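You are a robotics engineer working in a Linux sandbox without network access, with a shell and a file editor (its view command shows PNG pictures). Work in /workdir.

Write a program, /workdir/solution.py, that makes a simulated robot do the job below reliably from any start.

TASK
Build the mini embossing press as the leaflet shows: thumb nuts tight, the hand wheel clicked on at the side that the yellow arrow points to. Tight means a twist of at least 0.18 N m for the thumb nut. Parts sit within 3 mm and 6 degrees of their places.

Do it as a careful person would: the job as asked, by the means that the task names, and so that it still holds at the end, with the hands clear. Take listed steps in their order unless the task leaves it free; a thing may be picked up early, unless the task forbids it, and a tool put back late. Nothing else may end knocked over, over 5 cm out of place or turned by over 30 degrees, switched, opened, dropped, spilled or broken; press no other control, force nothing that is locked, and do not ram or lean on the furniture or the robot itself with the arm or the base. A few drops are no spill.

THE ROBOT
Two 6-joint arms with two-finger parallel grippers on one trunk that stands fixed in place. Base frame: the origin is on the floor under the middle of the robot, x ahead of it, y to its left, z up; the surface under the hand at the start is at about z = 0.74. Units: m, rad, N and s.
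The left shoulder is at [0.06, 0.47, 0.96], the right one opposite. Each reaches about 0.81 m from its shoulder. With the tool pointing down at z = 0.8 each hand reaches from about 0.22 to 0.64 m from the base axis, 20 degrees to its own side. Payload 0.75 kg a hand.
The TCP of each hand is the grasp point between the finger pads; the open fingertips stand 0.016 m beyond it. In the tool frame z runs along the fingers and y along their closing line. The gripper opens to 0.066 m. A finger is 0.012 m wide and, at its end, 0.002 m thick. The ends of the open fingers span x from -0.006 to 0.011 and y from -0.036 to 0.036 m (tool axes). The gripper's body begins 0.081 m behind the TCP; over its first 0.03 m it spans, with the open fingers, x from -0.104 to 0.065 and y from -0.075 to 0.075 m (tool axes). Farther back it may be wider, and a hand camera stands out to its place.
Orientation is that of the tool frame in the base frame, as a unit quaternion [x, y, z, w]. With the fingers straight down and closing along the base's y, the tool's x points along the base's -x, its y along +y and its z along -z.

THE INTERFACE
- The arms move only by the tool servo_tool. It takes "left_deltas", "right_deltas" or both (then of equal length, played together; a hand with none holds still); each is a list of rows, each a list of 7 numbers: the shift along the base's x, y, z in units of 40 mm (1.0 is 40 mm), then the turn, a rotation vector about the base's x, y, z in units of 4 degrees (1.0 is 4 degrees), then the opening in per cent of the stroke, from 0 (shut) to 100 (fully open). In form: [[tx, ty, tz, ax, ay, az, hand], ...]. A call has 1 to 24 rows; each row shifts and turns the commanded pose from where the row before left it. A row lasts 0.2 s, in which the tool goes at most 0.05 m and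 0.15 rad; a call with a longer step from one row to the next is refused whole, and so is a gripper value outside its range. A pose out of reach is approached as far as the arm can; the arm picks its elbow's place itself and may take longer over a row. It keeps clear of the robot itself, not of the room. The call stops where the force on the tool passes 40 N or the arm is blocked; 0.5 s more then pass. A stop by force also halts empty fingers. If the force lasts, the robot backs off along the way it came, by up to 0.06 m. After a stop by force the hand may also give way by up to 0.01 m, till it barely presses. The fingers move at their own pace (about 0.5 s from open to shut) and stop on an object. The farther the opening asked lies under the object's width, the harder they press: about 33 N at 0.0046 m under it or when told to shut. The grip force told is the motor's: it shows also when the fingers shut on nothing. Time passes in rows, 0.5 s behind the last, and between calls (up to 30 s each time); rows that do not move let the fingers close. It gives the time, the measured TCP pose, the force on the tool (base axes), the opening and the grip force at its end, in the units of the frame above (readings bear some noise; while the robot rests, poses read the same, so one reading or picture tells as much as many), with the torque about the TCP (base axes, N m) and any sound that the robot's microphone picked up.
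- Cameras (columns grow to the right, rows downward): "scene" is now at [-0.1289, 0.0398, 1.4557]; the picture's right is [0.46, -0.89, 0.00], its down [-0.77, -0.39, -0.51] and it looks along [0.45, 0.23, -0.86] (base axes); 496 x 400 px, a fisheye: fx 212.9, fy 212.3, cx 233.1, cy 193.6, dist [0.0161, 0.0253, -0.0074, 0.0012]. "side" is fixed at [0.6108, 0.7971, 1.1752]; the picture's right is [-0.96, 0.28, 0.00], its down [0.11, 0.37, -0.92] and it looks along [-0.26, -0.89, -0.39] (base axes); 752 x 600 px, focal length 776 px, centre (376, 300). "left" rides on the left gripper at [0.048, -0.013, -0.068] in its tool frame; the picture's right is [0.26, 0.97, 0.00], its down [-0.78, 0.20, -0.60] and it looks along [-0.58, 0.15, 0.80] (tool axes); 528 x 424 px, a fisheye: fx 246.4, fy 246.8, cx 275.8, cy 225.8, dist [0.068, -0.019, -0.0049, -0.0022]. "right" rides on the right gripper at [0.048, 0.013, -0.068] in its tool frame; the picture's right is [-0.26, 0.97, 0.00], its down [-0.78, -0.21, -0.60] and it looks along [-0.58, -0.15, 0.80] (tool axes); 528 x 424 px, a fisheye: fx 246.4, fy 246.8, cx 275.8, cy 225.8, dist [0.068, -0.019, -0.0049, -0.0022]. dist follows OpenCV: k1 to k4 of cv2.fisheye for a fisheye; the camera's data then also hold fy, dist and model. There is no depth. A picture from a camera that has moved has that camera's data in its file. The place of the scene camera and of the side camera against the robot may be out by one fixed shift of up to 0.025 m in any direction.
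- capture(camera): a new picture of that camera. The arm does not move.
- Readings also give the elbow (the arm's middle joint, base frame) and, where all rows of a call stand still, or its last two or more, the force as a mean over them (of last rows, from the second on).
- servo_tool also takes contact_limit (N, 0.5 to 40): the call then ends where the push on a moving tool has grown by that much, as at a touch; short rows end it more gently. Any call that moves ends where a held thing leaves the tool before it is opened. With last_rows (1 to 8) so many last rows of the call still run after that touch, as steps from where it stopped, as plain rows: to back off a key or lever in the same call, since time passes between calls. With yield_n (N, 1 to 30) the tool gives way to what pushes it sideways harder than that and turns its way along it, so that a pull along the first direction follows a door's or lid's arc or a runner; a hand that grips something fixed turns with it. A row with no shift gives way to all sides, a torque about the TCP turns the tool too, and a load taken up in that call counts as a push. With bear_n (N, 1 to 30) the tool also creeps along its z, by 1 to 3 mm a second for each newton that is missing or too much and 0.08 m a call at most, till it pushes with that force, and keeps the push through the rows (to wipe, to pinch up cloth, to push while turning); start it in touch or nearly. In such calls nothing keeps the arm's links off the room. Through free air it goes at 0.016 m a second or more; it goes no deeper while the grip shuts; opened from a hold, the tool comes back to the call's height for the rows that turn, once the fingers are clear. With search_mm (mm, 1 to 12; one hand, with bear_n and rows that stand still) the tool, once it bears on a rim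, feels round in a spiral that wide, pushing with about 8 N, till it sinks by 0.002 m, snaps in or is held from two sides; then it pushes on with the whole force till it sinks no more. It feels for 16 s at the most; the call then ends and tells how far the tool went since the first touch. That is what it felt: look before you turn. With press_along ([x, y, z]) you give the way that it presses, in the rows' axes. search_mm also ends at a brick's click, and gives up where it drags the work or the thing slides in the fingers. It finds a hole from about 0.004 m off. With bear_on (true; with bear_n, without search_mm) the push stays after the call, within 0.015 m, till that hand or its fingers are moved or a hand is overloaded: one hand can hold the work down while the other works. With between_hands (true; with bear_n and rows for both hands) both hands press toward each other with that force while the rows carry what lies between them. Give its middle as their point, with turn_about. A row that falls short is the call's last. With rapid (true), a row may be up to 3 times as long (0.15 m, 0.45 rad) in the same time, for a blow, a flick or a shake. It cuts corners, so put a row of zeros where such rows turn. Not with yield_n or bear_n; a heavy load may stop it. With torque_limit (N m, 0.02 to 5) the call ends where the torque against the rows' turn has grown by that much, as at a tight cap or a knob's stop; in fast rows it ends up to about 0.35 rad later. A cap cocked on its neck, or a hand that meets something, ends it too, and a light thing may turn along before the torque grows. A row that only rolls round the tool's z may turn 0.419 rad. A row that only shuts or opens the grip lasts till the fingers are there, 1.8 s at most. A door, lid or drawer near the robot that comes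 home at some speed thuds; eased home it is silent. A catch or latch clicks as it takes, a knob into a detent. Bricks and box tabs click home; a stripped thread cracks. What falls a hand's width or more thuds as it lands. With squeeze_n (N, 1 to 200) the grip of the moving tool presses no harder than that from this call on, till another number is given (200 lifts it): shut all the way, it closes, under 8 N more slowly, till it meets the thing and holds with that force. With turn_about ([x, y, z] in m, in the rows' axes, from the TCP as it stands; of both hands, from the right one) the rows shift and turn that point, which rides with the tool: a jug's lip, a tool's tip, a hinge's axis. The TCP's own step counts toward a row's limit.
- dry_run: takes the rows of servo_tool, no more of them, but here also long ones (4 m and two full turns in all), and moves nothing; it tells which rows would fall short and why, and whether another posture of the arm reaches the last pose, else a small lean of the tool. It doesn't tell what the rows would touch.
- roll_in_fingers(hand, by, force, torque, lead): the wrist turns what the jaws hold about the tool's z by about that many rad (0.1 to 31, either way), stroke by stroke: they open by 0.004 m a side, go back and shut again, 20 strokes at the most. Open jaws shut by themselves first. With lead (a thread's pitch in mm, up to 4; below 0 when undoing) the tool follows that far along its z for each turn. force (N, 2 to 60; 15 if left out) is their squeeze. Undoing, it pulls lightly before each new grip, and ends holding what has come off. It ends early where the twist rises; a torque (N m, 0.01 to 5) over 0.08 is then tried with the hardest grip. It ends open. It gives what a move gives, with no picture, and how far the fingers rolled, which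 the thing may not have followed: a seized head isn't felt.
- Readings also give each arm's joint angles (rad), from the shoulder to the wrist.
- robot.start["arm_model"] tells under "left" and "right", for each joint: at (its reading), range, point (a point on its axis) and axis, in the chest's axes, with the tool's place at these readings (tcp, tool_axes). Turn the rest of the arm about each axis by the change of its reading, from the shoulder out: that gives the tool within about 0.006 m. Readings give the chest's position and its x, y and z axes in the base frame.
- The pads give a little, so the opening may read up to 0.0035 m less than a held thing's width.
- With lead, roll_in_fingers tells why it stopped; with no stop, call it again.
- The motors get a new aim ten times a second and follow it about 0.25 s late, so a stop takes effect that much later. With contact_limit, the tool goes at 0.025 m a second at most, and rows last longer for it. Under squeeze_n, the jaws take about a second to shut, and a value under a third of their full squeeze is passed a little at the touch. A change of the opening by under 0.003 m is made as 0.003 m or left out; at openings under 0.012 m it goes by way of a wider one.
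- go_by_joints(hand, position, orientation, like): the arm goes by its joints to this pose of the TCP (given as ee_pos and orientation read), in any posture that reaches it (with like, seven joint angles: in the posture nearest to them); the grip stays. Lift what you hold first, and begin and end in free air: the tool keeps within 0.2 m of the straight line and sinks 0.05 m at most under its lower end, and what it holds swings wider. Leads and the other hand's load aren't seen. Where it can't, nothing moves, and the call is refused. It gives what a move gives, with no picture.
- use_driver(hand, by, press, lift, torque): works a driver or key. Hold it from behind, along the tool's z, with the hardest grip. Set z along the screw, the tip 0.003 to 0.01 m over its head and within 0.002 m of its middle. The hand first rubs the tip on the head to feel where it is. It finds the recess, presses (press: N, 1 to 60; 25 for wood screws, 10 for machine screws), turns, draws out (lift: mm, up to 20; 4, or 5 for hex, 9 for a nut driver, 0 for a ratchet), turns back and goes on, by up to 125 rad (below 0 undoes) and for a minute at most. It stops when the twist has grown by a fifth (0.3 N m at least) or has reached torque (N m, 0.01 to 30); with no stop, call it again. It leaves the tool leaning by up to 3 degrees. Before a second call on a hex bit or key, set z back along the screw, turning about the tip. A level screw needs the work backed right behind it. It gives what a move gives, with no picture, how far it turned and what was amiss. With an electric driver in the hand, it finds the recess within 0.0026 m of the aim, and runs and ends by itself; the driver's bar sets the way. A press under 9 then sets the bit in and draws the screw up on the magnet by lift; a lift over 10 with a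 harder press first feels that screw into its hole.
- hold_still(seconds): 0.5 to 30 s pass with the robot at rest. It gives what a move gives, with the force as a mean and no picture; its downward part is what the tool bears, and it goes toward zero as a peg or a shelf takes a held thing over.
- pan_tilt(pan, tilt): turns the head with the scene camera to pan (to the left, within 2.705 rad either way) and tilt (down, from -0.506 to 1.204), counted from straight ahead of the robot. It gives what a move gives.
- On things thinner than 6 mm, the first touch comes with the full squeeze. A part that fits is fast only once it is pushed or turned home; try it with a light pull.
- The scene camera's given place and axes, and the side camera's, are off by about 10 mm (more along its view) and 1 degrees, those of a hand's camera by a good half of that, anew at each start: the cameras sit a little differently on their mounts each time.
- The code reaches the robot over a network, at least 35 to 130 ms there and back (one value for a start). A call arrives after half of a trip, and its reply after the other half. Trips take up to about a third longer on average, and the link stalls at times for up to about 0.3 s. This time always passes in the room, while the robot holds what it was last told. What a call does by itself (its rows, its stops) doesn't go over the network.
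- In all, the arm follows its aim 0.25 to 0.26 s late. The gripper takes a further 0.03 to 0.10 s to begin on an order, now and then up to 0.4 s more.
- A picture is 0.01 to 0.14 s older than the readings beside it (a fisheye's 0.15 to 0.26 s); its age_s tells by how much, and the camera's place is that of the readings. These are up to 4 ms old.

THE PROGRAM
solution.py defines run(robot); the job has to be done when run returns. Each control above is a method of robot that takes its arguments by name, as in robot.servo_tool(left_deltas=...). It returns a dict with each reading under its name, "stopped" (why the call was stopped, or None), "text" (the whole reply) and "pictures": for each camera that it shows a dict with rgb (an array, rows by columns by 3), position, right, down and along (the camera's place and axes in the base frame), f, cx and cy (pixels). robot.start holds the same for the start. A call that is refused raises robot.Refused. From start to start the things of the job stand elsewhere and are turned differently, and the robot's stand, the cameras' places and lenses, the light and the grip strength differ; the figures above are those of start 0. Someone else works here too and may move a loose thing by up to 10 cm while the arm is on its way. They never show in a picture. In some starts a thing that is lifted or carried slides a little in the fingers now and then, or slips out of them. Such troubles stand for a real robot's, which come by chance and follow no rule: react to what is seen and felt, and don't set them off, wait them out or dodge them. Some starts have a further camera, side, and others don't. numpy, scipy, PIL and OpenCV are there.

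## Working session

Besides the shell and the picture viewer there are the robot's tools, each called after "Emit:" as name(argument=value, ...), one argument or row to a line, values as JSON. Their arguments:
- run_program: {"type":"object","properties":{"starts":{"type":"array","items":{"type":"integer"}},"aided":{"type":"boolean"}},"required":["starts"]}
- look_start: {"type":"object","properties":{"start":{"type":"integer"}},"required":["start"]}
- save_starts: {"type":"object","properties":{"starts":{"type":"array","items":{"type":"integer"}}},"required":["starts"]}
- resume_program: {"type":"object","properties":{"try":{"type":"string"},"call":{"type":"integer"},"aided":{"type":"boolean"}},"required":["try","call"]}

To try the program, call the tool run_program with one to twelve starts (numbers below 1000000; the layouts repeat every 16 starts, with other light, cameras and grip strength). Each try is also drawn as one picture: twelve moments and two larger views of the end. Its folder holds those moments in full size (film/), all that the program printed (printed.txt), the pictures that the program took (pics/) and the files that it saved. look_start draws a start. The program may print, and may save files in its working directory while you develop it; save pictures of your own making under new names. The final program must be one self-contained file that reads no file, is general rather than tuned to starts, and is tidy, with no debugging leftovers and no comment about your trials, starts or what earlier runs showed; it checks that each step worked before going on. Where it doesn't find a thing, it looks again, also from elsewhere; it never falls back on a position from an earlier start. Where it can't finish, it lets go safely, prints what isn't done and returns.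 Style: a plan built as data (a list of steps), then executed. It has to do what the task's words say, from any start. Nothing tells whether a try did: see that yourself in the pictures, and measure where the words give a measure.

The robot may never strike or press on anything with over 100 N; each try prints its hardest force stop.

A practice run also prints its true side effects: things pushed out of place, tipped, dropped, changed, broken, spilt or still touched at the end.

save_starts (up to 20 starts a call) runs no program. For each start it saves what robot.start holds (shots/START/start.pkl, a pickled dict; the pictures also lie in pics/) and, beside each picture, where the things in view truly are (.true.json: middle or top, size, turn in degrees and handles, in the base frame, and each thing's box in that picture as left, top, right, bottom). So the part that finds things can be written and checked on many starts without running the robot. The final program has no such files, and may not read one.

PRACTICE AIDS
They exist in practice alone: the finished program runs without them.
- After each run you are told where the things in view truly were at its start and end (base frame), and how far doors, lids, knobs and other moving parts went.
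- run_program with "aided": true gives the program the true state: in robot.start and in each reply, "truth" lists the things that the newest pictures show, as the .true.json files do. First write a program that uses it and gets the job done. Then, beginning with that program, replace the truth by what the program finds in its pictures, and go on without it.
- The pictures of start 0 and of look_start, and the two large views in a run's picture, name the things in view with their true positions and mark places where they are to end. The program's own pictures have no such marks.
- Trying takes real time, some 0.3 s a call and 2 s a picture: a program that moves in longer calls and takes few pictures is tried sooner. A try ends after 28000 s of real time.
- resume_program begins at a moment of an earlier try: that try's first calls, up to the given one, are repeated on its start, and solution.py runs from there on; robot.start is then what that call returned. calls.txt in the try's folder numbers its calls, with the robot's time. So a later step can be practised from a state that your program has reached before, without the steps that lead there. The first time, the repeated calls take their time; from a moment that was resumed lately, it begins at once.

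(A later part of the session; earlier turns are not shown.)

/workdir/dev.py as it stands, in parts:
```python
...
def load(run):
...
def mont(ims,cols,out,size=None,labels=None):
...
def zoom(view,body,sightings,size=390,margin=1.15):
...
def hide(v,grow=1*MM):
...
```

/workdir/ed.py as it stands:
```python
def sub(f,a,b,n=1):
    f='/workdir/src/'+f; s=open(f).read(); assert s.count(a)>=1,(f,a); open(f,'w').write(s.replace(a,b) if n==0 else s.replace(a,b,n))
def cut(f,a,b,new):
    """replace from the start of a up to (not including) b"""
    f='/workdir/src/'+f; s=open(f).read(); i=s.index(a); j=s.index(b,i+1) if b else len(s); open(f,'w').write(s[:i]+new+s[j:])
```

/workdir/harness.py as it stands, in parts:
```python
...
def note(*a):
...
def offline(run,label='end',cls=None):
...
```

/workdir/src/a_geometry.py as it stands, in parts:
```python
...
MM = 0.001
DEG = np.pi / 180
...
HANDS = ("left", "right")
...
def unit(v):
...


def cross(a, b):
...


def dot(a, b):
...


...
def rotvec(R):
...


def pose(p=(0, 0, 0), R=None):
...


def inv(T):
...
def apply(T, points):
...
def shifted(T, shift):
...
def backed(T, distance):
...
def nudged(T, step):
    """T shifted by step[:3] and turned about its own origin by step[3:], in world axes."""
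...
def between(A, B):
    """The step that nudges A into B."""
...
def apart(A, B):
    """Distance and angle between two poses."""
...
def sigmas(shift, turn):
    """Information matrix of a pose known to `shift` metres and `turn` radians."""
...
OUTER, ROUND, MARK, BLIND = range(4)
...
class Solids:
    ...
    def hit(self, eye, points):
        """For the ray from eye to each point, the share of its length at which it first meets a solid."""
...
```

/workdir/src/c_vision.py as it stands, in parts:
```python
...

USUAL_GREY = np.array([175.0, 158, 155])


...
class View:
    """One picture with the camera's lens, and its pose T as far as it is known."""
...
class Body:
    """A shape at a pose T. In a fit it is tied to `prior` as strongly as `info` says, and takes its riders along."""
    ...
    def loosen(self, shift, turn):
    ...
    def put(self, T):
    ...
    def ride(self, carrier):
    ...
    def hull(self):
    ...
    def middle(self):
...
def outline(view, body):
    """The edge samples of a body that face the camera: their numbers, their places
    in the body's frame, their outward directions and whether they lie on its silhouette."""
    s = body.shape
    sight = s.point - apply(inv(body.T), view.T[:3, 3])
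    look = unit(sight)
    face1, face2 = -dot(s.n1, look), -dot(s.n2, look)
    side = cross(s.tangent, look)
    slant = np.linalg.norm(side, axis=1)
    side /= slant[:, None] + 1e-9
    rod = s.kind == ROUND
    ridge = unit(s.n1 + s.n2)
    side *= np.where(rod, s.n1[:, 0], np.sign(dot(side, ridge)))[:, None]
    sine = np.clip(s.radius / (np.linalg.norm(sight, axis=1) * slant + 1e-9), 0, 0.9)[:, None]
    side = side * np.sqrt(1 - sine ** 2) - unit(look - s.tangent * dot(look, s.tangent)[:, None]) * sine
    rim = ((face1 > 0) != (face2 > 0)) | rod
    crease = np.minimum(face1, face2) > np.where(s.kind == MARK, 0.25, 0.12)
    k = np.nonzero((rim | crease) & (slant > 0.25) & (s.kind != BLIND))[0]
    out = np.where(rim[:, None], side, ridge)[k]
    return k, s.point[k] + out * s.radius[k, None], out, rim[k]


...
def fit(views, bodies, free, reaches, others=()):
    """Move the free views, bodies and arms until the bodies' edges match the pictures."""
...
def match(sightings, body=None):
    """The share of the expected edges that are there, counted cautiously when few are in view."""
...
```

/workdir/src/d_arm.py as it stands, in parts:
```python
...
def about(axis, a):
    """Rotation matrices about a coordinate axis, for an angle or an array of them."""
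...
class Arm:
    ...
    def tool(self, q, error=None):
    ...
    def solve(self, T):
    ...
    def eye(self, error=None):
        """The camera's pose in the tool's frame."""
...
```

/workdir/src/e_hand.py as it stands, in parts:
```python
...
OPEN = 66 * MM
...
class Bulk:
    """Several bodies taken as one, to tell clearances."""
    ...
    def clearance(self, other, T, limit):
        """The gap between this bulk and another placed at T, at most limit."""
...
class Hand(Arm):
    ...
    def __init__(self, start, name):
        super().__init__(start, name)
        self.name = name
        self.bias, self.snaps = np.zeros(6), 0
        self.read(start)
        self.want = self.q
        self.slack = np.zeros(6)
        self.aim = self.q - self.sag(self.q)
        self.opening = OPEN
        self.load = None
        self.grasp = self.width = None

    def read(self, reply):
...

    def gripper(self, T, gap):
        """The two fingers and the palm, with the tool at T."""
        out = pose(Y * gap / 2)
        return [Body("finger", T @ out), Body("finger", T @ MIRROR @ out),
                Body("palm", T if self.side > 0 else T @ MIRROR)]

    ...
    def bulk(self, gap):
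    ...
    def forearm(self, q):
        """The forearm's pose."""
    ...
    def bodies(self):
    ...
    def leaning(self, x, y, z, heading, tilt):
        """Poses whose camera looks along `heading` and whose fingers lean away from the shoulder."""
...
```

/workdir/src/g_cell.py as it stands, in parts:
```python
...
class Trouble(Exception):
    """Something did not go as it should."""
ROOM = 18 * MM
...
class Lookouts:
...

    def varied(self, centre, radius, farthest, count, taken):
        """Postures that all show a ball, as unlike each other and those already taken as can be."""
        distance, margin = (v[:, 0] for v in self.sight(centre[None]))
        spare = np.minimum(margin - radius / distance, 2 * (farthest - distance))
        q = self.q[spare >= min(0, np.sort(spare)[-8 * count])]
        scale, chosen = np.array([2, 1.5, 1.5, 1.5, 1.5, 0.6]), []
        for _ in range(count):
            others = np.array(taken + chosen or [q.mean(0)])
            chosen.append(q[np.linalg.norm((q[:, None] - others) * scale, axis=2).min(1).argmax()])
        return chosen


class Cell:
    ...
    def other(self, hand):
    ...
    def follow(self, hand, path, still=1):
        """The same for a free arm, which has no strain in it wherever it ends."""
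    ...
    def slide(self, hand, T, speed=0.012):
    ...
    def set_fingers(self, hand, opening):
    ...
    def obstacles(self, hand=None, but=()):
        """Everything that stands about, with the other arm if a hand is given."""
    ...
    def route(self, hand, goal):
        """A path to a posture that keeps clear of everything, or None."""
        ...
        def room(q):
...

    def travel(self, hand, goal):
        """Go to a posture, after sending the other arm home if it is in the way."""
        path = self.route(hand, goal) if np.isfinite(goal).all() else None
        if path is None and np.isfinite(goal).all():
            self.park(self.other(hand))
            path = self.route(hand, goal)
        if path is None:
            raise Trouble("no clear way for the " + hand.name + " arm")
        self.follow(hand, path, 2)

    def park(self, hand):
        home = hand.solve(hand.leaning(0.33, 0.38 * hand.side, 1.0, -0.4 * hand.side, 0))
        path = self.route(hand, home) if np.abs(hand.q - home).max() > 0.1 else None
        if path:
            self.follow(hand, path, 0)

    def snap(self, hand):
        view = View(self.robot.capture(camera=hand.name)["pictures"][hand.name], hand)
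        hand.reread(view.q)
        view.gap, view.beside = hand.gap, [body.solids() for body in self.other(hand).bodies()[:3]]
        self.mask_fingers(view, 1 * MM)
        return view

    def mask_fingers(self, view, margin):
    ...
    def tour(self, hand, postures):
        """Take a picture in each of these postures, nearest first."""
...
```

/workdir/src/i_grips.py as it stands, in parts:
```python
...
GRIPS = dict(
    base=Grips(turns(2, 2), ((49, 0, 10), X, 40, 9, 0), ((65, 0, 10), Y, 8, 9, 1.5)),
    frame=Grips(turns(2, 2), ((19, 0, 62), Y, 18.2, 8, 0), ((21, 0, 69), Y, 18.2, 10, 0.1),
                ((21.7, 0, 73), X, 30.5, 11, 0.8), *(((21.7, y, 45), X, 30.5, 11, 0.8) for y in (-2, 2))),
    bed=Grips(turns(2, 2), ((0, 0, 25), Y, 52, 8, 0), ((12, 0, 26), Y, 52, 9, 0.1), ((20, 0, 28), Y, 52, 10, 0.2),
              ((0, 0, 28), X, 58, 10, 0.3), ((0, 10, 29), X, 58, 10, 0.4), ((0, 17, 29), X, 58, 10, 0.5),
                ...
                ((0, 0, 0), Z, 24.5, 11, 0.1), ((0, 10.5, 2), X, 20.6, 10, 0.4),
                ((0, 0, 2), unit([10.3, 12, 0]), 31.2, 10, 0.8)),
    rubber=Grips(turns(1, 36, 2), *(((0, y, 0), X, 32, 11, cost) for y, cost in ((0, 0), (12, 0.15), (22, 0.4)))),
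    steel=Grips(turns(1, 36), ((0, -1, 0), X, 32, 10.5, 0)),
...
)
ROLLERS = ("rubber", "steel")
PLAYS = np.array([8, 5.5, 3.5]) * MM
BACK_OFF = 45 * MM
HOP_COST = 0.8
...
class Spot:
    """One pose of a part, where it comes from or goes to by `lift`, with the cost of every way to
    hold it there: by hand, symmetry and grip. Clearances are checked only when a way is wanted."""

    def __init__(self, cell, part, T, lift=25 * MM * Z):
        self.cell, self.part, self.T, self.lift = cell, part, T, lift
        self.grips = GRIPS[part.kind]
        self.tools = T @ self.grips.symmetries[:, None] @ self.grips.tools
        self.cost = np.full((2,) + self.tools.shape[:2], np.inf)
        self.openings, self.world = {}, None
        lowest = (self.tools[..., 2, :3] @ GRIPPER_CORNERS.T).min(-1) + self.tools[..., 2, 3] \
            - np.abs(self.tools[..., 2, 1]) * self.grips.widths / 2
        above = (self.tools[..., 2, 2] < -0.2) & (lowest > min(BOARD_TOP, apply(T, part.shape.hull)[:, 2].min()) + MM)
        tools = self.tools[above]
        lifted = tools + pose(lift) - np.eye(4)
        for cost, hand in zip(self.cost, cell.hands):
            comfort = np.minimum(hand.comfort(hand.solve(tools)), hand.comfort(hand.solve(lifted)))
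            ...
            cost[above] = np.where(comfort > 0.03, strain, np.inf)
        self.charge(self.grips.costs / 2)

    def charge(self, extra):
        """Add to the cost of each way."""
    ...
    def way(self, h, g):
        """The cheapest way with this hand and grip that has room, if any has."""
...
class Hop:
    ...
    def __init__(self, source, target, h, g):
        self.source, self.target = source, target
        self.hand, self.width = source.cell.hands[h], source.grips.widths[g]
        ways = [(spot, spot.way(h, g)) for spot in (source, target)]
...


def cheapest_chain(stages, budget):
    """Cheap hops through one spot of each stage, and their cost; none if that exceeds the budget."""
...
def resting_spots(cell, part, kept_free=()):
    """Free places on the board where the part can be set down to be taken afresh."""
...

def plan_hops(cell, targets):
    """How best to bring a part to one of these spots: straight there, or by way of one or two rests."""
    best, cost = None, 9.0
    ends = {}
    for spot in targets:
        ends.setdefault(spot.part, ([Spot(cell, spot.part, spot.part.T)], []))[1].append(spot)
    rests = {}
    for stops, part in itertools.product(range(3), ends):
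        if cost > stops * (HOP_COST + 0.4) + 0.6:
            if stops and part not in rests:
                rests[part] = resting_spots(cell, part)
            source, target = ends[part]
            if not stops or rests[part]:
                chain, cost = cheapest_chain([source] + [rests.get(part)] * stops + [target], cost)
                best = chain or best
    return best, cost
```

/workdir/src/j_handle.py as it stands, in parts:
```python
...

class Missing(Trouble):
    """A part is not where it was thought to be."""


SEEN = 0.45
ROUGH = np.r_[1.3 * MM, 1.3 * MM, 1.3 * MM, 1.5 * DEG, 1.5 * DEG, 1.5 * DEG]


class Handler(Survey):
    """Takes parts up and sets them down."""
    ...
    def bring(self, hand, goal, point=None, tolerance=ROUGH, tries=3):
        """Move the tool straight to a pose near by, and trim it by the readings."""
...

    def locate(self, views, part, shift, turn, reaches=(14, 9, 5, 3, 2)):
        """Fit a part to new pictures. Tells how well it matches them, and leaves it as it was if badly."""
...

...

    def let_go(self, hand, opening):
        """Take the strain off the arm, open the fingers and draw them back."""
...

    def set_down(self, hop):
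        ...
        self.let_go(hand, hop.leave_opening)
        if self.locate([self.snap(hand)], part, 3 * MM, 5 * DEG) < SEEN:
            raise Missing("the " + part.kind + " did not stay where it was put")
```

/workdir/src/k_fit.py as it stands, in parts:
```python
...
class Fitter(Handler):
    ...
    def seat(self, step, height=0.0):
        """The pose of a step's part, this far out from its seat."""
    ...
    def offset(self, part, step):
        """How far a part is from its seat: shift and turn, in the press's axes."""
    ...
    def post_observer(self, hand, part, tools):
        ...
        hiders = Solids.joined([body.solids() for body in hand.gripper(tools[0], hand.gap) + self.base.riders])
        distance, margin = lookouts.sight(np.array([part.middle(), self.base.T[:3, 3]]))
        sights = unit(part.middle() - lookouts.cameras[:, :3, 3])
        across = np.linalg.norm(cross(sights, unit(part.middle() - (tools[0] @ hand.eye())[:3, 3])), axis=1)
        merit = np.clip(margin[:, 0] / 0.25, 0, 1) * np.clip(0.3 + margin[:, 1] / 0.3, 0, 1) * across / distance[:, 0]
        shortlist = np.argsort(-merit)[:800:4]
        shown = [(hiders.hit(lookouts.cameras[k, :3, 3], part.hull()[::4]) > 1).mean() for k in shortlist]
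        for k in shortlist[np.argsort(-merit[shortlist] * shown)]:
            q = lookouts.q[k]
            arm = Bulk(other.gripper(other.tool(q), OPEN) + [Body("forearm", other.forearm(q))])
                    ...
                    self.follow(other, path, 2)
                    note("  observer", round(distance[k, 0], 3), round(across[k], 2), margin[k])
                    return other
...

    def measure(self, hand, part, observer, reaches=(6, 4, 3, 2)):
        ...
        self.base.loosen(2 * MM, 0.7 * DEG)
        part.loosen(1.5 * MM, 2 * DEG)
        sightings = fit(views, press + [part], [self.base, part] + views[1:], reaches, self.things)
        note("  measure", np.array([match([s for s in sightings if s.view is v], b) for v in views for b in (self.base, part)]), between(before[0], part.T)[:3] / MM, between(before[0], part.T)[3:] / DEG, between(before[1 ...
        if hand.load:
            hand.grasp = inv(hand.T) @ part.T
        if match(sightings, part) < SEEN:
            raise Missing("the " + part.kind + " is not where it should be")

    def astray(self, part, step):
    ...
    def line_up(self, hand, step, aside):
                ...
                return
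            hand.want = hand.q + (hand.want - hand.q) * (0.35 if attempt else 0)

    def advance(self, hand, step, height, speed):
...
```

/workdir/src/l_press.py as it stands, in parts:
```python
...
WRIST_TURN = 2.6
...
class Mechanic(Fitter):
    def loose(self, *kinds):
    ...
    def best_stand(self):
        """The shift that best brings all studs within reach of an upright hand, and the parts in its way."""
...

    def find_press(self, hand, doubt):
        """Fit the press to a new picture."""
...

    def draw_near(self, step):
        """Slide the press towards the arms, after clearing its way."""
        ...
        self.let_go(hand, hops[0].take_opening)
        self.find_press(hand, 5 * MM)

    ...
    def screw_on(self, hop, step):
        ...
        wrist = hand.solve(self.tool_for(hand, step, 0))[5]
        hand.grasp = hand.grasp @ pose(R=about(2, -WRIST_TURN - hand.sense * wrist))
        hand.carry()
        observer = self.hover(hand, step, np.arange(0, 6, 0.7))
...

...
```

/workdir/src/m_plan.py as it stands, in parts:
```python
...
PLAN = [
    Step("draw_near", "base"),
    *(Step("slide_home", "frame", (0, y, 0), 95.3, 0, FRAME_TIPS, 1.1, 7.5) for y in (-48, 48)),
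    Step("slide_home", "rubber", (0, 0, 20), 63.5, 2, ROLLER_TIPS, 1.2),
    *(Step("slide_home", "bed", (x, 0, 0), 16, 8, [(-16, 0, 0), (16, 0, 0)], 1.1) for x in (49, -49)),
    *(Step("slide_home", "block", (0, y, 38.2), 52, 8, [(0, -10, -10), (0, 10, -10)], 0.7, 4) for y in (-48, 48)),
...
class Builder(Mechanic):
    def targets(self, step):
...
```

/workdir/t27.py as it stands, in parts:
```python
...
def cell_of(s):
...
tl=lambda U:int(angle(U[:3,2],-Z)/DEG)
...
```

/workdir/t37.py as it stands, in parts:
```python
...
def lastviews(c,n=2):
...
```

```bash
cd /workdir && cat > t42.py <<'E'
from dev import *
c=offline('015_start11',1)
R=c.hands[1]
caps=[(i,e[1]['camera']) for i,e in enumerate(c.log) if e[0]=='capture' and 66<=i<90]; print(caps)
hops,_=plan_hops(c,c.targets(PLAN[1])); hop=hops[0]; part=hop.source.part
ims=[]
for i,name in caps[2:4]:
    v=View(c.log[i][2]['pictures'][name],R); v.gap=17.4*MM; hide(v)
    T=R.tool(v.q)
    for tight in (0,1):
        part.T=T@inv(hop.leave); part.prior=part.T
        A=np.eye(6); A[:3,3:]=cross(np.eye(3),T[:3,3]-part.T[:3,3]).T
        A=np.kron(np.eye(2),T[:3,:3].T)@A
        s=np.array([2*MM,.15*MM,2*MM,.1*DEG,4*DEG,.1*DEG]) if tight else np.array([2*MM]*3+[4*DEG]*3)
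        part.info=A.T@np.diag(1/s**2)@A
        S=fit([v],[part],[part],(14,9,5,3,2) if not tight else (8,5,3,2),c.things)
        d=between(inv(hop.leave),inv(T)@part.T); print(i,tight,round(match(S),2),d[:3]/MM,d[3:]/DEG)
        ims.append(zoom(v,part,S,500))
mont(ims,2,'v/a.png')
E
OMP_NUM_THREADS=1 python t42.py | cut -c1-420
```

```text
[(68, 'right'), (70, 'right'), (74, 'right'), (76, 'right'), (78, 'right'), (79, 'left'), (81, 'right'), (82, 'left'), (87, 'right'), (88, 'left')]
74 0 0.78 [ 0.94 -3.33  0.15] [1.88 0.67 0.91]
74 1 0.6 [ 0.19 -0.48 -0.52] [ 0.04 -0.08 -0.09]
76 0 0.74 [ 1.15 -3.34  0.31] [1.89 0.93 0.92]
76 1 0.56 [ 0.08 -0.44 -0.54] [ 0.03 -0.13 -0.09]
```

View /workdir/v/a.png

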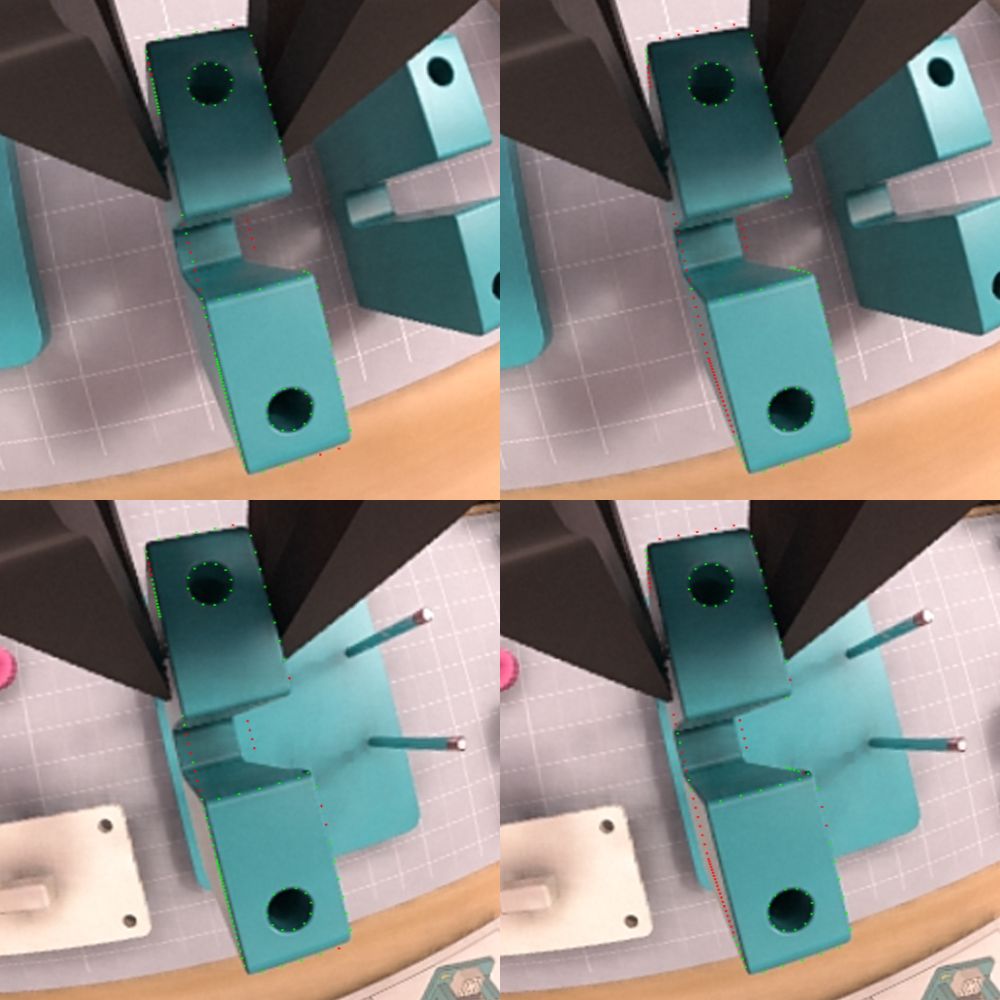

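```bash
cd /workdir && python - <<'E'
from ed import *
cut('c_vision.py','    rim = ((face1 > 0)','    out = np.where','''    flatter, fuller = np.minimum(face1, face2), np.maximum(face1, face2)
    rim = ((flatter <= GRAZING) & (fuller > 2 * GRAZING)) | rod
    crease = flatter > np.where(s.kind == MARK, 0.25, GRAZING)
    k = np.nonzero((rim | crease) & (slant > 0.25) & (s.kind != BLIND))[0]
''')
sub('c_vision.py','USUAL_GREY = np.array([175.0, 158, 155])','USUAL_GREY = np.array([175.0, 158, 155])\nGRAZING = 0.12')
E
cat > t43.py <<'E'
from dev import *
import dev
from t37 import lastviews
new=outline
def old(view, body):
    s = body.shape
    sight = s.point - apply(inv(body.T), view.T[:3, 3]); look = unit(sight)
    face1, face2 = -dot(s.n1, look), -dot(s.n2, look)
    side = cross(s.tangent, look); slant = np.linalg.norm(side, axis=1); side /= slant[:, None] + 1e-9
    rod = s.kind == ROUND; ridge = unit(s.n1 + s.n2)
    side *= np.where(rod, s.n1[:, 0], np.sign(dot(side, ridge)))[:, None]
    sine = np.clip(s.radius / (np.linalg.norm(sight, axis=1) * slant + 1e-9), 0, 0.9)[:, None]
    side = side * np.sqrt(1 - sine ** 2) - unit(look - s.tangent * dot(look, s.tangent)[:, None]) * sine
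    rim = ((face1 > 0) != (face2 > 0)) | rod
    crease = np.minimum(face1, face2) > np.where(s.kind == MARK, 0.25, 0.12)
    k = np.nonzero((rim | crease) & (slant > 0.25) & (s.kind != BLIND))[0]
    out = np.where(rim[:, None], side, ridge)[k]
    return k, s.point[k] + out * s.radius[k, None], out, rim[k]
rng=np.random.default_rng(0)
for run in ('015_start11','015_start15','015_start0','015_start8','015_start13'):
    for lab in [x[0] for x in pickle.load(open(f'runs/{run}/states.pkl','rb')) if x[0]!='end' and x[0]>=2]:
        for name,f in (('old',old),('new',new)):
            dev.outline=f; res=[]
            for t in range(4):
                c=offline(run,lab); step=PLAN[lab-1]; V=lastviews(c); part=c.base.riders[-1] if 0 else min(c.base.riders,key=lambda b:apart(b.T,c.seat(step))[0]); part.ride(None)
                part.T=nudged(part.T,rng.normal(size=6)*[1e-3,1e-3,1e-3,.02,.02,.02])
                V[1].info=sigmas(2*MM,.5*DEG); c.base.loosen(2*MM,.7*DEG); part.loosen(1.5*MM,2*DEG)
                S=fit(V,[c.base]+c.base.riders+[part],[c.base,part,V[1]],(10,6,4,3,2),c.things)
                res.append(np.r_[c.offset(part,step)*[1e3,1e3,1e3,57.3,57.3,57.3],match(S,part)])
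            print(run,lab,step.kind,name,np.mean(res,0),np.std(res,0)[:3])
E
OMP_NUM_THREADS=1 python t43.py | cut -c1-420
```

```text
015_start11 2 frame old [ 0.6   2.57 -0.23  1.59 -0.07 -0.    0.78] [0.07 0.27 0.02]
015_start11 2 frame new [ 0.53  0.39 -0.44 -0.13  0.01  0.01  0.87] [0.03 0.02 0.02]
015_start15 2 frame old [-0.43  0.05 -0.48 -0.   -0.01  0.51  0.87] [0.02 0.05 0.01]
015_start15 2 frame new [-0.46  0.09 -0.48  0.03  0.05  0.52  0.88] [0.02 0.07 0.01]
```

```bash
cd /workdir && python - <<'E'
from ed import *
# pad-plane prior
sub('e_hand.py','''        self.grasp = self.width = None
''','''        self.grasp = self.meant = self.width = None
''')
sub('e_hand.py','''    def gripper(self, T, gap):''','''    def loosen_load(self, shift, turn):
        """Let a fit slide and turn the load between the pads, but hardly out of their plane."""
        slip = self.grasp @ inv(self.meant)
        load, T = self.load, self.T
        load.prior = T @ pose(slip[:3, 3] * [1, 0, 1], about(1, rotvec(slip[:3, :3])[1])) @ self.meant
        at_pads = np.eye(6)
        at_pads[:3, 3:] = cross(np.eye(3), T[:3, 3] - load.T[:3, 3]).T
        at_pads = np.kron(np.eye(2), T[:3, :3].T) @ at_pads
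        load.info = at_pads.T @ sigmas([shift, 0.4 * MM, shift], [0.4 * DEG, turn, 0.4 * DEG]) @ at_pads

    def gripper(self, T, gap):''')
# parking
cut('g_cell.py','    def travel(self','    def snap','''    def travel(self, hand, goal):
        """Go to a posture, after sending the other arm home if it is in the way."""
        if not np.isfinite(goal).all():
            raise Trouble("out of reach")
        arm = Bulk(hand.gripper(hand.tool(goal), OPEN) + [Body("forearm", hand.forearm(goal))])
        crowded = arm.clearance(Bulk(self.other(hand).bodies()), np.eye(4), 2 * ROOM) < 2 * ROOM
        path = None if crowded else self.route(hand, goal)
        if path is None:
            self.park(self.other(hand))
            path = self.route(hand, goal)
        if path is None:
            raise Trouble("no clear way for the " + hand.name + " arm")
        self.follow(hand, path, 2)

    def park(self, hand):
        home = hand.solve(hand.leaning(0.33, 0.38 * hand.side, 1.0, -0.4 * hand.side, 0))
        if np.abs(hand.q - home).max() > 0.1:
            path = self.route(hand, home)
            if path is None:
                raise Trouble("no clear way home for the " + hand.name + " arm")
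            self.follow(hand, path, 0)

''')
sub('g_cell.py','''    def varied(self''','''    def ranked(self, body, hiders, bonus=1):
        """The numbers of good lookouts for a body, best first."""
        distance, margin = (v[:, 0] for v in self.sight(body.middle()[None]))
        merit = np.clip(margin / (0.1 + body.shape.reach / distance), 0, 1) * bonus / distance
        shortlist, points = np.argsort(-merit)[:800:4], body.hull()[::4]
        shown = [(hiders.hit(self.cameras[k, :3, 3], points) > 1).mean() for k in shortlist]
        return shortlist[np.argsort(-merit[shortlist] * shown)]

    def varied(self''')
open('src/g_cell.py','a').write('''
    def inspect(self, body):
        """A picture of a body from each hand that can get near enough."""
        hiders = self.obstacles(but=[body] + body.riders).solids
        views = []
        for hand, lookouts in self.lookouts.items():
            best = lookouts.ranked(body, hiders)[0]
            if np.linalg.norm(lookouts.cameras[best, :3, 3] - body.middle()) < 0.4:
                hand.opening = OPEN
                views += self.tour(hand, [lookouts.q[best]])
        return views
''')
cut('k_fit.py','        distance, margin = lookouts.sight(np.array([part.middle()','            q = lookouts.q[k]','''        sights = unit(part.middle() - lookouts.cameras[:, :3, 3])
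        across = np.linalg.norm(cross(sights, unit(part.middle() - (tools[0] @ hand.eye())[:3, 3])), axis=1)
        press_in_view = np.clip(0.3 + lookouts.sight(self.base.T[None, :3, 3])[1][:, 0] / 0.3, 0, 1)
        for k in lookouts.ranked(part, hiders, across * press_in_view):
''')
sub('k_fit.py','note("  observer", round(distance[k, 0], 3), round(across[k], 2), margin[k])','note("  observer", round(across[k], 2))')
sub('k_fit.py','''        part.loosen(1.5 * MM, 2 * DEG)
''','''        if hand.load:
            hand.loosen_load(1.5 * MM, 2 * DEG)
        else:
            part.loosen(1.5 * MM, 2 * DEG)
''')
sub('k_fit.py','''        if match(sightings, part) < SEEN:
            raise Missing("the " + part.kind + " is not where it should be")
''','''        for body in (self.base, part):
            if match(sightings, body) < SEEN:
                raise Missing(body)
''')
sub('k_fit.py','''            hand.want = hand.q + (hand.want - hand.q) * (0.35 if attempt else 0)
''','''            if attempt > 1 and miss > 8:
                raise Trouble("the arm is held back")
            hand.want = hand.q + np.clip(hand.want - hand.q, -0.02, 0.02) * (0.35 if attempt else 0)
''')
# grips: turned sources
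sub('i_grips.py''' ,''',
                ((0, 0, 2), unit([10.3, 12, 0]), 31.2, 10, 0.8)),''','''),''')
sub('i_grips.py','''    hold it there: by hand, symmetry and grip. Clearances are checked only when a way is wanted."""

    def __init__(self, cell, part, T, lift=25 * MM * Z):
        self.cell, self.part, self.T, self.lift = cell, part, T, lift
        self.grips = GRIPS[part.kind]
        self.tools = T @ self.grips.symmetries[:, None] @ self.grips.tools
''','''    hold it there: by hand, symmetry and grip. Clearances are checked only when a way is wanted.
    With `twist` the fingers come askew by that angle, and turn the part on the table as they close."""

    def __init__(self, cell, part, T, lift=25 * MM * Z, twist=0):
        self.cell, self.part, self.T, self.lift = cell, part, T, lift
        self.grips = GRIPS[part.kind]
        self.tools = nudged(T, np.r_[0 * Z, twist * Z]) @ self.grips.symmetries[:, None] @ self.grips.tools
''')
sub('i_grips.py','self.charge(self.grips.costs / 2)','self.charge(self.grips.costs / 2 + 2 * abs(twist))')
cut('i_grips.py','def plan_hops',None,'''def plan_hops(cell, targets):
    """How best to bring a part to one of these spots: straight there, or by way of one or two rests."""
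    best, cost = None, 9.0
    ends, rests = {}, {}
    for spot in targets:
        ends.setdefault(spot.part, []).append(spot)
    for twists, stops, part in itertools.product(([0], TWISTS), range(3), ends):
        askew = twists is TWISTS
        if cost > stops * (HOP_COST + 0.4) + 0.6 + 1.5 * askew and not (askew and part.kind not in TWISTABLE):
            if stops and part not in rests:
                rests[part] = resting_spots(cell, part)
            if not stops or rests[part]:
                sources = [Spot(cell, part, part.T, twist=twist) for twist in twists]
                chain, cost = cheapest_chain([sources] + [rests.get(part)] * stops + [ends[part]], cost)
                best = chain or best
    return best, cost
''')
sub('i_grips.py','ROLLERS = ("rubber", "steel")\n','ROLLERS = ("rubber", "steel")\nTWISTABLE, TWISTS = ("block", "bridge"), np.array([-24, -12, 12, 24]) * DEG\n')
sub('i_grips.py','''        self.source, self.target = source, target
''','''        self.source, self.target, self.grip = source, target, (h, g)
''')
# handling
cut('j_handle.py','class Missing','SEEN =','''class Missing(Trouble):
    """A thing is not where it was thought to be."""

    def __init__(self, thing):
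        super().__init__("the " + thing.kind + " is not where it should be")
        self.thing = thing


''')
cut('j_handle.py','    def locate(self','    def let_go','''    def locate(self, views, thing, nudges):
        """Fit a thing to new pictures, starting afresh from each nudge in turn until it matches them well."""
        before, best, least = thing.T, thing.T, SEEN
        for nudge in nudges:
            thing.put(nudged(before, nudge))
            quality = match(fit(views, [thing] + thing.riders, [thing], (14, 9, 5, 3, 2), self.things))
            if quality > least:
                best, least = thing.T, quality
            if quality > CLEARLY_SEEN:
                break
        note("  locate", thing.kind, round(least, 2), round(quality, 2), between(before, best)[:3] / MM, between(before, best)[3:] / DEG, nudge.any())
        thing.put(best)
        if least == SEEN:
            raise Missing(thing)

    def locate_resting(self, views, thing, doubt):
        thing.loosen([doubt, doubt, 2 * MM], np.array([0.6, 0.6, 4]) * DEG)
        ring = [np.r_[about(2, turn) @ X * radius, 0 * Z] for radius in (1.5 * doubt, 3 * doubt) for turn in np.arange(6)]
        self.locate(views, thing, [np.zeros(6)] + ring)

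    def check_load(self, hand):
        """See how the part lies between the fingers."""
        part, view = hand.load, self.snap(hand)
        if abs(hand.gap - hand.width + 1.5 * MM) > 5 * MM:
            raise Missing(part)
        hand.loosen_load(3 * MM, 6 * DEG)
        slips = [pose(X * x + Z * z, about(1, turn * DEG)) for turn in (0, 10, -10, 22, -22)
                 for x, z in np.array([(0, 0), (0, 5), (5, 0), (-5, 0)]) * MM]
        self.locate([view], part, [between(part.T, hand.T @ slip @ hand.grasp) for slip in slips])
        hand.grasp = inv(hand.T) @ part.T

    def pinch(self, hop):
        """Close the fingers on a part, correcting the way to it by pictures."""
        hand, part = hop.hand, hop.source.part
        self.park(self.other(hand))
        hand.opening = hop.take_opening
        self.travel(hand, hand.solve(backed(part.T @ hop.take, BACK_OFF)))
        planned = part.T
        for back, doubt in ((32 * MM, 4 * MM), (0, 1.5 * MM)):
            self.locate_resting([self.snap(hand)], part, doubt)
            if apart(planned, part.T)[0] > 8 * MM:
                raise Trouble("the " + part.kind + " has been moved")
            self.bring(hand, backed(part.T @ hop.take, back))
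        self.set_fingers(hand, 0)
        note("  gap", round(hand.gap / MM, 1), round(hop.width / MM, 1))
        hand.want = hand.q

    def take(self, hop):
        hand = hop.hand
        self.pinch(hop)
        hand.load, hand.width = hop.source.part, hop.width
        hand.grasp = hand.meant = inv(hop.leave)
        self.slide(hand, shifted(hand.T, hop.source.lift + 8 * MM * Z))
        self.check_load(hand)

''')
sub('j_handle.py','SEEN = 0.45','SEEN, CLEARLY_SEEN = 0.45, 0.72')
cut('j_handle.py','        if self.locate([self.snap(hand)], part, 3 * MM',None,'''        part.T = spot.T
        self.locate_resting([self.snap(hand)], part, 4 * MM)
''')
cut('l_press.py','    def find_press','    def draw_near','')
sub('l_press.py','self.find_press(hand, 5 * MM)','self.locate_resting(self.inspect(self.base), self.base, 8 * MM)')
sub('l_press.py','''        hand.grasp = hand.grasp @ pose(R=about(2, -WRIST_TURN - hand.sense * wrist))
''','''        turn = pose(R=about(2, -WRIST_TURN - hand.sense * wrist))
        hand.grasp, hand.meant = hand.grasp @ turn, hand.meant @ turn
''')
E
(OMP_NUM_THREADS=1 python t27.py 3 > o1.txt 2>&1 & OMP_NUM_THREADS=1 python t27.py 6 > o2.txt 2>&1 & OMP_NUM_THREADS=1 python t27.py 5 > o3.txt 2>&1 ; wait); cat o1.txt o2.txt o3.txt; nproc
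```

```text
3 [ 0.38 -0.09] clear nut l3>6 1.4|clear nut r8>12 1.2|DRAW[-104  -16]r0>0 1.4 [6s]|fra:l18>18+r18>18 1.3|fra:l30>30 0.3|rub:l13>32 1.1 [17s]|bed:r6>5 0.3|bed:l28>30 0.7|blo:l7>12+r42>48 6.9 [57s]|blo:NONE|ste:r1>0 0.0|bri:r0>6 0.6|nut:r3>0 0.5|nut:r3>0 0.6|nut:r0>0 0.6|nut:l6>6+r0>0 2.6|whe:r1>0 0.2
6 [ 0.38 -0.  ] clear nut l2>0 1.4|clear nut r13>12 1.4|DRAW[-104  -32]l0>0 1.7 [8s]|fra:l30>30 0.4|fra:l6>6 0.2|rub:l5>0 0.2|bed:r14>5 2.1 [19s]|bed:l6>18 0.4|blo:l23>24 1.2|blo:l50>6+l36>54 5.2 [21s]|ste:r7>11 0.1|bri:r7>6 0.7|nut:r0>0 0.5|nut:r4>0 1.3|nut:l3>0 0.4|nut:l0>0 0.5|whe:r6>5 0.2
5 [0.43 0.11] clear nut l3>6 2.8|clear nut l20>18 3.3|DRAW[-104   32]l0>0 1.7 [98s]|fra:l12>12 0.2|fra:l6>6 0.2|rub:l3>0 0.1|bed:l1>0 0.5|bed:r32>30+l18>18 3.0 [9s]|blo:l1>0 0.9|blo:l44>42+l24>24 3.1|ste:r18>43 0.9|bri:r53>53 2.7|nut:l0>0 0.5|nut:l0>0 0.8|nut:r14>12+l0>0 2.6|nut:r37>36+l0>0 2.8|whe:r12>19 0.3
2
```

```bash
cd /workdir && cat > t44.py <<'E'
from t27 import *
for s in map(int,sys.argv[1:]):
    c=cell_of(s); sh,bl=c.best_stand(); c.base.put(shifted(c.base.T,sh))
    for b in bl: c.things.remove(b)
    for step in PLAN[1:6]:
        b=c.loose(step.kind)[0]; b.T=c.seat(step); b.ride(c.base)
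    def best(sp,n=4):
        out=[]
        for _ in range(400):
            h,g=np.unravel_index(np.where(np.isin(np.arange(sp.least.size).reshape(sp.least.shape),[o[3] for o in out]),np.inf,sp.least).argmin(),sp.least.shape); v=sp.least[h,g]
            if np.isinf(v): break
            w=sp.way(h,g)
            if sp.cost[w]<=v+1e-9: out.append((HANDS[h][0]+str(tl(sp.tools[w[1:]])),g//120,round(v,2),h*sp.least.shape[1]+g))
            if len(out)==n: break
        return [o[:3] for o in out]
    for b in c.loose('block'):
        print(s,b.T[:3,3],'yaw',np.arctan2(b.T[1,0],b.T[0,0])/DEG,'up',b.T[2,:3])
        for tw in (0,-24,-12,12,24): print('  ',tw,best(Spot(c,b,b.T,twist=tw*DEG)))
    for st in PLAN[6:8]: print(' target',best(c.targets(st)[0],8))
    R=resting_spots(c,b); print(len(R),{tuple(np.round(r.T[:2,3],2)) for r in R}); print(best(R[0]))
E
OMP_NUM_THREADS=1 python t44.py 3 6
```

```text
3 [ 0.63 -0.04  0.75] yaw -137.51504943419584 up [ 1.   -0.06  0.03]
   0 []
   -24 []
   -12 []
   12 []
   24 []
3 [0.59 0.28 0.75] yaw -171.59421545588404 up [-0.98  0.13  0.16]
   0 [('l7', np.int64(1), np.float64(3.33)), ('l7', np.int64(1), np.float64(3.33)), ('l7', np.int64(1), np.float64(3.33)), ('l7', np.int64(1), np.float64(3.33))]
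   -24 []
   -12 [('l7', np.int64(1), np.float64(3.5)), ('l7', np.int64(1), np.float64(3.5)), ('l7', np.int64(1), np.float64(3.5)), ('l7', np.int64(1), np.float64(3.5))]
   12 []
   24 []
 target [('r0', np.int64(0), np.float64(0.82)), ('r0', np.int64(0), np.float64(0.82)), ('r6', np.int64(1), np.float64(0.83)), ('r6', np.int64(1), np.float64(0.83)), ('r6', np.int64(1), np.float64(0.83)), ('r6', np.int64(1), np.float64(0.83)), ('r6', np.int64(0), np.float64(0.88)), ('r6', np.int64(0), np.float64(0.88))]
 target []
90 {(np.float64(0.31), np.float64(0.04)), (np.float64(0.43), np.float64(0.11)), (np.float64(0.47), np.float64(0.03)), (np.float64(0.39), np.float64(0.04)), (np.float64(0.54), np.float64(-0.02))}
[('l6', np.int64(0), np.float64(0.04)), ('l6', np.int64(0), np.float64(0.04)), ('l6', np.int64(0), np.float64(0.04)), ('l6', np.int64(0), np.float64(0.04))]
6 [0.63 0.04 0.75] yaw 9.421755086445772 up [-0.55  0.02  0.84]
   0 []
   -24 [('l50', np.int64(0), np.float64(2.14)), ('l50', np.int64(0), np.float64(2.14)), ('l44', np.int64(0), np.float64(2.19)), ('l44', np.int64(0), np.float64(2.19))]
   -12 []
   12 []
   24 []
6 [0.47 0.32 0.76] yaw -12.430041382493323 up [0.01 0.   1.  ]
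   0 [('l5', np.int64(0), np.float64(0.03)), ('l5', np.int64(0), np.float64(0.03)), ('l0', np.int64(0), np.float64(0.03)), ('l0', np.int64(0), np.float64(0.03))]
   -24 [('l11', np.int64(0), np.float64(1.14)), ('l11', np.int64(0), np.float64(1.14)), ('l5', np.int64(0), np.float64(1.14)), ('l5', np.int64(0), np.float64(1.14))]
   -12 [('l0', np.int64(0), np.float64(0.53)), ('l0', np.int64(0), np.float64(0.53)), ('l5', np.int64(0), np.float64(0.53)), ('l5', np.int64(0), np.float64(0.53))]
   12 [('l0', np.int64(0), np.float64(0.53)), ('l0', np.int64(0), np.float64(0.53)), ('l5', np.int64(0), np.float64(0.53)), ('l5', np.int64(0), np.float64(0.53))]
   24 [('l11', np.int64(0), np.float64(1.14)), ('l11', np.int64(0), np.float64(1.14)), ('l5', np.int64(0), np.float64(1.14)), ('l5', np.int64(0), np.float64(1.14))]
 target []
 target []
90 {(np.float64(0.52), np.float64(-0.0)), (np.float64(0.43), np.float64(0.2)), (np.float64(0.52), np.float64(0.08)), (np.float64(0.45), np.float64(0.12)), (np.float64(0.37), np.float64(0.12))}
[('l36', np.int64(3), np.float64(0.67)), ('l42', np.int64(3), np.float64(0.68)), ('l30', np.int64(3), np.float64(0.73)), ('l42', np.int64(3), np.float64(0.74))]
```

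```bash
cd /workdir && cat t36.py | head -20; cat > t45.py <<'E'
from t27 import *
s=6
c=cell_of(s); sh,bl=c.best_stand(); c.base.put(shifted(c.base.T,sh))
for b in bl: c.things.remove(b)
for step in PLAN[1:6]:
    b=c.loose(step.kind)[0]; b.T=c.seat(step); b.ride(c.base)
print(c.base.T)
for st in PLAN[6:8]:
    sp=c.targets(st)[0]
    for h in (0,1):
        for k in range(3):
            s_,g=np.unravel_index(sp.cost[h].argmin(),sp.cost[h].shape); T=sp.tools[s_,g]; hand=c.hands[h]
            print(h,tl(T),g//120,round(sp.cost[h,s_,g],2),[(b.kind,round(Bulk([b]).clearance(hand.bulk(sp.grips.widths[g]),T,.008)*1e3,1)) for b in c.things if Bulk([b]).clearance(hand.bulk(sp.grips.widths[g]),T,.008)<.008], sp.room(hand,T,sp.grips.widths[g]))
            sp.cost[h,s_,g]=np.inf
E
OMP_NUM_THREADS=1 python t45.py; grep -h -A3 '"bearing block"' shots/6/pics/*side.true.json shots/3/pics/*side.true.json | head -5; ls shots shots/6/pics
```

```text
from t27 import *
def why(c,spot):
    out=[]
    for h in range(2):
        n0=np.isfinite(spot.cost[h]).sum(); ws=[]
        for g in range(spot.cost.shape[2]):
            w=spot.way(h,g)
            if np.isfinite(spot.cost[w]): ws.append((spot.cost[w],g,tl(spot.tools[w[1:]]),spot.openings[w]))
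        ws.sort(); out.append(f"{'LR'[h]} reach {n0} ok {len(ws)} "+' '.join(f'({w[0]:.1f} g{w[1]} t{w[2]})' for w in ws[:4]))
    return ' | '.join(out)
if __name__=='__main__':
  for s,shift in ((4,(-.096,-.032,0)),(6,(-.104,-.032,0)),(3,(-.104,-.016,0))):
    c=cell_of(s); c.base.put(shifted(c.base.T,np.array(shift))); print(s,c.base.T[:3,3],rotvec(c.base.T[:3,:3])/DEG)
    for b in c.loose('nut'): c.things.remove(b)
    for step in PLAN:
        if step.place is None or not c.loose(step.kind): continue
        b=c.loose(step.kind)[0]
        if step.kind in('bed','block','steel'):
            print(' ',step.kind,b.T[:3,3],'SRC',why(c,Spot(c,b,b.T))); print('      DST',why(c,c.targets(step)[0]))
        b.T=c.seat(step); b.ride(c.base)
[[ 1.    0.   -0.01  0.38]
 [-0.    1.    0.   -0.  ]
 [ 0.01 -0.    1.    0.77]
 [ 0.    0.    0.    1.  ]]
0 24 0 0.15 [('frame', np.float64(2.6)), ('rubber', np.float64(4.3))] (np.float64(0.0024955849582198554), np.float64(0.0399))
0 24 0 0.15 [('frame', np.float64(2.6)), ('rubber', np.float64(4.3))] (np.float64(0.0024955849582198675), np.float64(0.0399))
0 24 0 0.16 [('frame', np.float64(2.5)), ('rubber', np.float64(1.0))] (np.float64(0.001040049635466625), np.float64(0.0399))
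1 6 0 0.02 [('frame', np.float64(2.5)), ('rubber', np.float64(6.1))] (np.float64(0.002528595293211676), np.float64(0.0399))
1 6 0 0.02 [('frame', np.float64(2.5)), ('rubber', np.float64(6.1))] (np.float64(0.002528595293211676), np.float64(0.0399))
1 6 0 0.02 [('frame', np.float64(2.6)), ('rubber', np.float64(2.1))] (np.float64(0.002088397986182481), np.float64(0.0399))
0 6 0 0.02 [('frame', np.float64(2.5)), ('rubber', np.float64(6.1))] (np.float64(0.0025285952932116882), np.float64(0.0399))
0 6 0 0.02 [('frame', np.float64(2.5)), ('rubber', np.float64(6.1))] (np.float64(0.0025285952932116934), np.float64(0.0399))
0 6 0 0.02 [('frame', np.float64(2.6)), ('rubber', np.float64(2.1))] (np.float64(0.002088397986182481), np.float64(0.0399))
1 24 0 0.15 [('frame', np.float64(2.6)), ('rubber', np.float64(4.3))] (np.float64(0.0024955849582198675), np.float64(0.0399))
1 24 0 0.15 [('frame', np.float64(2.6)), ('rubber', np.float64(4.3))] (np.float64(0.0024955849582198606), np.float64(0.0399))
1 24 0 0.16 [('frame', np.float64(2.5)), ('rubber', np.float64(1.0))] (np.float64(0.0010400496354665903), np.float64(0.0399))
{"time_s": 0.0, "things": [{"name": "side frame", "centre": [0.535, 0.155, 0.788], "size": [0.018, 0.074, 0.078], "yaw": -90.0, "tilt": 0, "foot_top_z": [0.749, 0.827], "box": [193, 352, 264, 419]}, {"name": "bearing block", "centre": [0.627, 0.043, 0.753], "size": [0.024, 0.021, 0.025], "yaw": 98.0, "tilt": 36, "foot_top_z": [0.737, 0.769], "box": [176, 352, 195, 376]}, {"name": "feed bed", "centre": [0.625, 0.263, 0.764], "size": [0.052, 0.058, 0.035], "yaw": -89.0, "tilt": 13, "foot_top_z": [0.74, 0.787], "box": [75, 423, 158, 489]}, {"name": "side frame", "centre": [0.535, 0.213, 0.788], "size": [0.018, 0.074, 0.078], "yaw": -90.0, "tilt": 0, "foot_top_z": [0.749,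 0.827], "box": [176, 376, 253, 449]}, {"name": "bearing block", "centre": [0.468, 0.323, 0.761], "size": [0.024, 0.021, 0.025], "yaw": -103.0, "tilt": 0, "foot_top_z": [0.749, 0.774], "box": [239, 486, 271, 521]}, {"name": "feed bed", "centre": [0.547, -0.324, 0.763], "size": [0.052, 0.058, 0.035], "yaw": -126.0, "tilt": 9, "foot_top_z": [0.74, 0.786], "box": [272, 256, 312, 280]}, {"name": "rubber roller", "centre": [0.349, 0.225, 0.765], "size": [0.032, 0.032, 0.112], "yaw": 4.0, "tilt": 90, "foot_top_z": [0.748, 0.782], "box": [369, 411, 402, 482]}, {"name": "steel roller", "centre": [0.349, -0.166, 0.765], "size": [0.032, 0.032, 0.133], "yaw": 4.0, "tilt": 90, "foot_top_z": [0.747, 0.782], "box": [384, 287, 405, 323]}, {"name": "top bridge", "centre": [0.544, -0.201, 0.771], "size": [0.116, 0.074, 0.044], "yaw": -178.0, "tilt": 0, "foot_top_z": [0.749, 0.793], "box": [243, 275, 313, 302]}, {"name": "thumb nut", "centre": [0.297, 0.12, 0.756], "size": [0.026, 0.026, 0.015], "yaw": 70.0, "tilt": 0, "foot_top_z": [0.749, 0.764], "box": [421, 390, 442, 409]}, {"name": "thumb nut", "centre": [0.313, 0.01, 0.756], "size": [0.026, 0.026, 0.015], "yaw": -32.0, "tilt": 0, "foot_top_z": [0.749, 0.764], "box": [409, 349, 427, 366]}, {"name": "thumb nut", "centre": [0.459, -0.084, 0.756], "size": [0.026, 0.026, 0.015], "yaw": -173.0, "tilt": 0, "foot_top_z": [0.749, 0.764], "box": [313, 319, 330, 333]}, {"name": "thumb nut", "centre": [0.405, -0.134, 0.756], "size": [0.026, 0.026, 0.015], "yaw": 139.0, "tilt": 0, "foot_top_z": [0.749, 0.764], "box": [351, 307, 368, 321]}, {"name": "hand wheel", "centre": [0.425, -0.239, 0.775], "size": [0.052, 0.052, 0.028], "yaw": 15.0, "tilt": 90, "foot_top_z": [0.749, 0.801], "box": [337, 263, 368, 296]}, {"name": "grey project board", "centre":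 [0.45, 0.03, 0.753], "size": [0.66, 0.32, 0.026], "yaw": -90.0, "tilt": 0, "foot_top_z": [0.74, 0.766], "box": [91, 281, 447, 560]}, {"name": "press base", "centre": [0.485, 0.03, 0.805], "size": [0.136, 0.172, 0.111], "yaw": -90.0, "tilt": 0, "foot_top_z": [0.749, 0.86], "box": [225, 276, 358, 392]}]}
--
{"time_s": 0.0, "things": [{"name": "side frame", "centre": [0.535, 0.055, 0.788], "size": [0.018, 0.074, 0.078], "yaw": -90.0, "tilt": 0, "foot_top_z": [0.749, 0.827], "box": [238, 324, 306, 391]}, {"name": "bearing block", "centre": [0.632, -0.043, 0.75], "size": [0.024, 0.021, 0.025], "yaw": 67.0, "tilt": 90, "foot_top_z": [0.74, 0.761], "box": [204, 349, 227, 371]}, {"name": "feed bed", "centre": [0.456, 0.249, 0.766], "size": [0.052, 0.058, 0.035], "yaw": -84.0, "tilt": 0, "foot_top_z": [0.749, 0.784], "box": [287, 420, 356, 484]}, {"name": "side frame", "centre": [0.535, 0.113, 0.788], "size": [0.018, 0.074, 0.078], "yaw": -90.0, "tilt": 0, "foot_top_z": [0.749, 0.827], "box": [225, 338, 299, 411]}, {"name": "bearing block", "centre": [0.593, 0.283, 0.75], "size": [0.024, 0.021, 0.025], "yaw": -20.0, "tilt": 90, "foot_top_z": [0.74, 0.761], "box": [140, 468, 178, 503]}, {"name": "feed bed", "centre": [0.589, -0.451, 0.757], "size": [0.052, 0.058, 0.035], "yaw": -51.0, "tilt": 0, "foot_top_z": [0.74, 0.775], "box": [274, 274, 313, 298]}, {"name": "rubber roller", "centre": [0.349, 0.125, 0.765], "size": [0.032, 0.032, 0.112], "yaw": 4.0, "tilt": 90, "foot_top_z": [0.748, 0.782], "box": [418, 375, 451, 426]}, {"name": "steel roller", "centre": [0.349, -0.266, 0.765], "size": [0.032, 0.032, 0.133], "yaw": 4.0, "tilt": 90, "foot_top_z": [0.747, 0.782], "box": [411, 295, 431, 324]}, {"name": "top bridge", "centre": [0.535, -0.23, 0.774], "size": [0.116, 0.074, 0.044],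 "yaw": -90.0, "tilt": 0, "foot_top_z": [0.752, 0.796], "box": [277, 292, 332, 329]}, {"name": "thumb nut", "centre": [0.307, -0.006, 0.756], "size": [0.026, 0.026, 0.015], "yaw": 42.0, "tilt": 0, "foot_top_z": [0.749, 0.764], "box": [451, 356, 471, 373]}, {"name": "thumb nut", "centre": [0.298, -0.086, 0.756], "size": [0.026, 0.026, 0.015], "yaw": -45.0, "tilt": 0, "foot_top_z": [0.749, 0.764], "box": [452, 338, 471, 353]}, {"name": "thumb nut", "centre": [0.465, -0.203, 0.756], "size": [0.026, 0.026, 0.015], "yaw": 59.0, "tilt": 0, "foot_top_z": [0.749, 0.764], "box": [345, 316, 356, 328]}, {"name": "thumb nut", "centre": [0.403, -0.238, 0.756], "size": [0.026, 0.026, 0.015], "yaw": 115.0, "tilt": 0, "foot_top_z": [0.749, 0.764], "box": [380, 310, 396, 322]}, {"name": "hand wheel", "centre": [0.425, -0.339, 0.775], "size": [0.052, 0.052, 0.028], "yaw": 14.0, "tilt": 90, "foot_top_z": [0.749, 0.801], "box": [361, 275, 391, 306]}, {"name": "grey project board", "centre": [0.45, -0.07, 0.753], "size": [0.66, 0.32, 0.026], "yaw": -90.0, "tilt": 0, "foot_top_z": [0.74, 0.766], "box": [155, 297, 509, 485]}, {"name": "press base", "centre": [0.485, -0.07, 0.805], "size": [0.136, 0.172, 0.111], "yaw": -90.0, "tilt": 0, "foot_top_z": [0.749, 0.86], "box": [268, 268, 389, 370]}]}
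shots:
0
1
10
11
12
13
14
15
2
3
4
5
6
7
8
9

shots/6/pics:
000_left.json
000_left.png
000_left.true.json
000_right.json
000_right.png
000_right.true.json
000_scene.json
000_scene.png
000_scene.true.json
000_side.json
000_side.png
000_side.true.json
```

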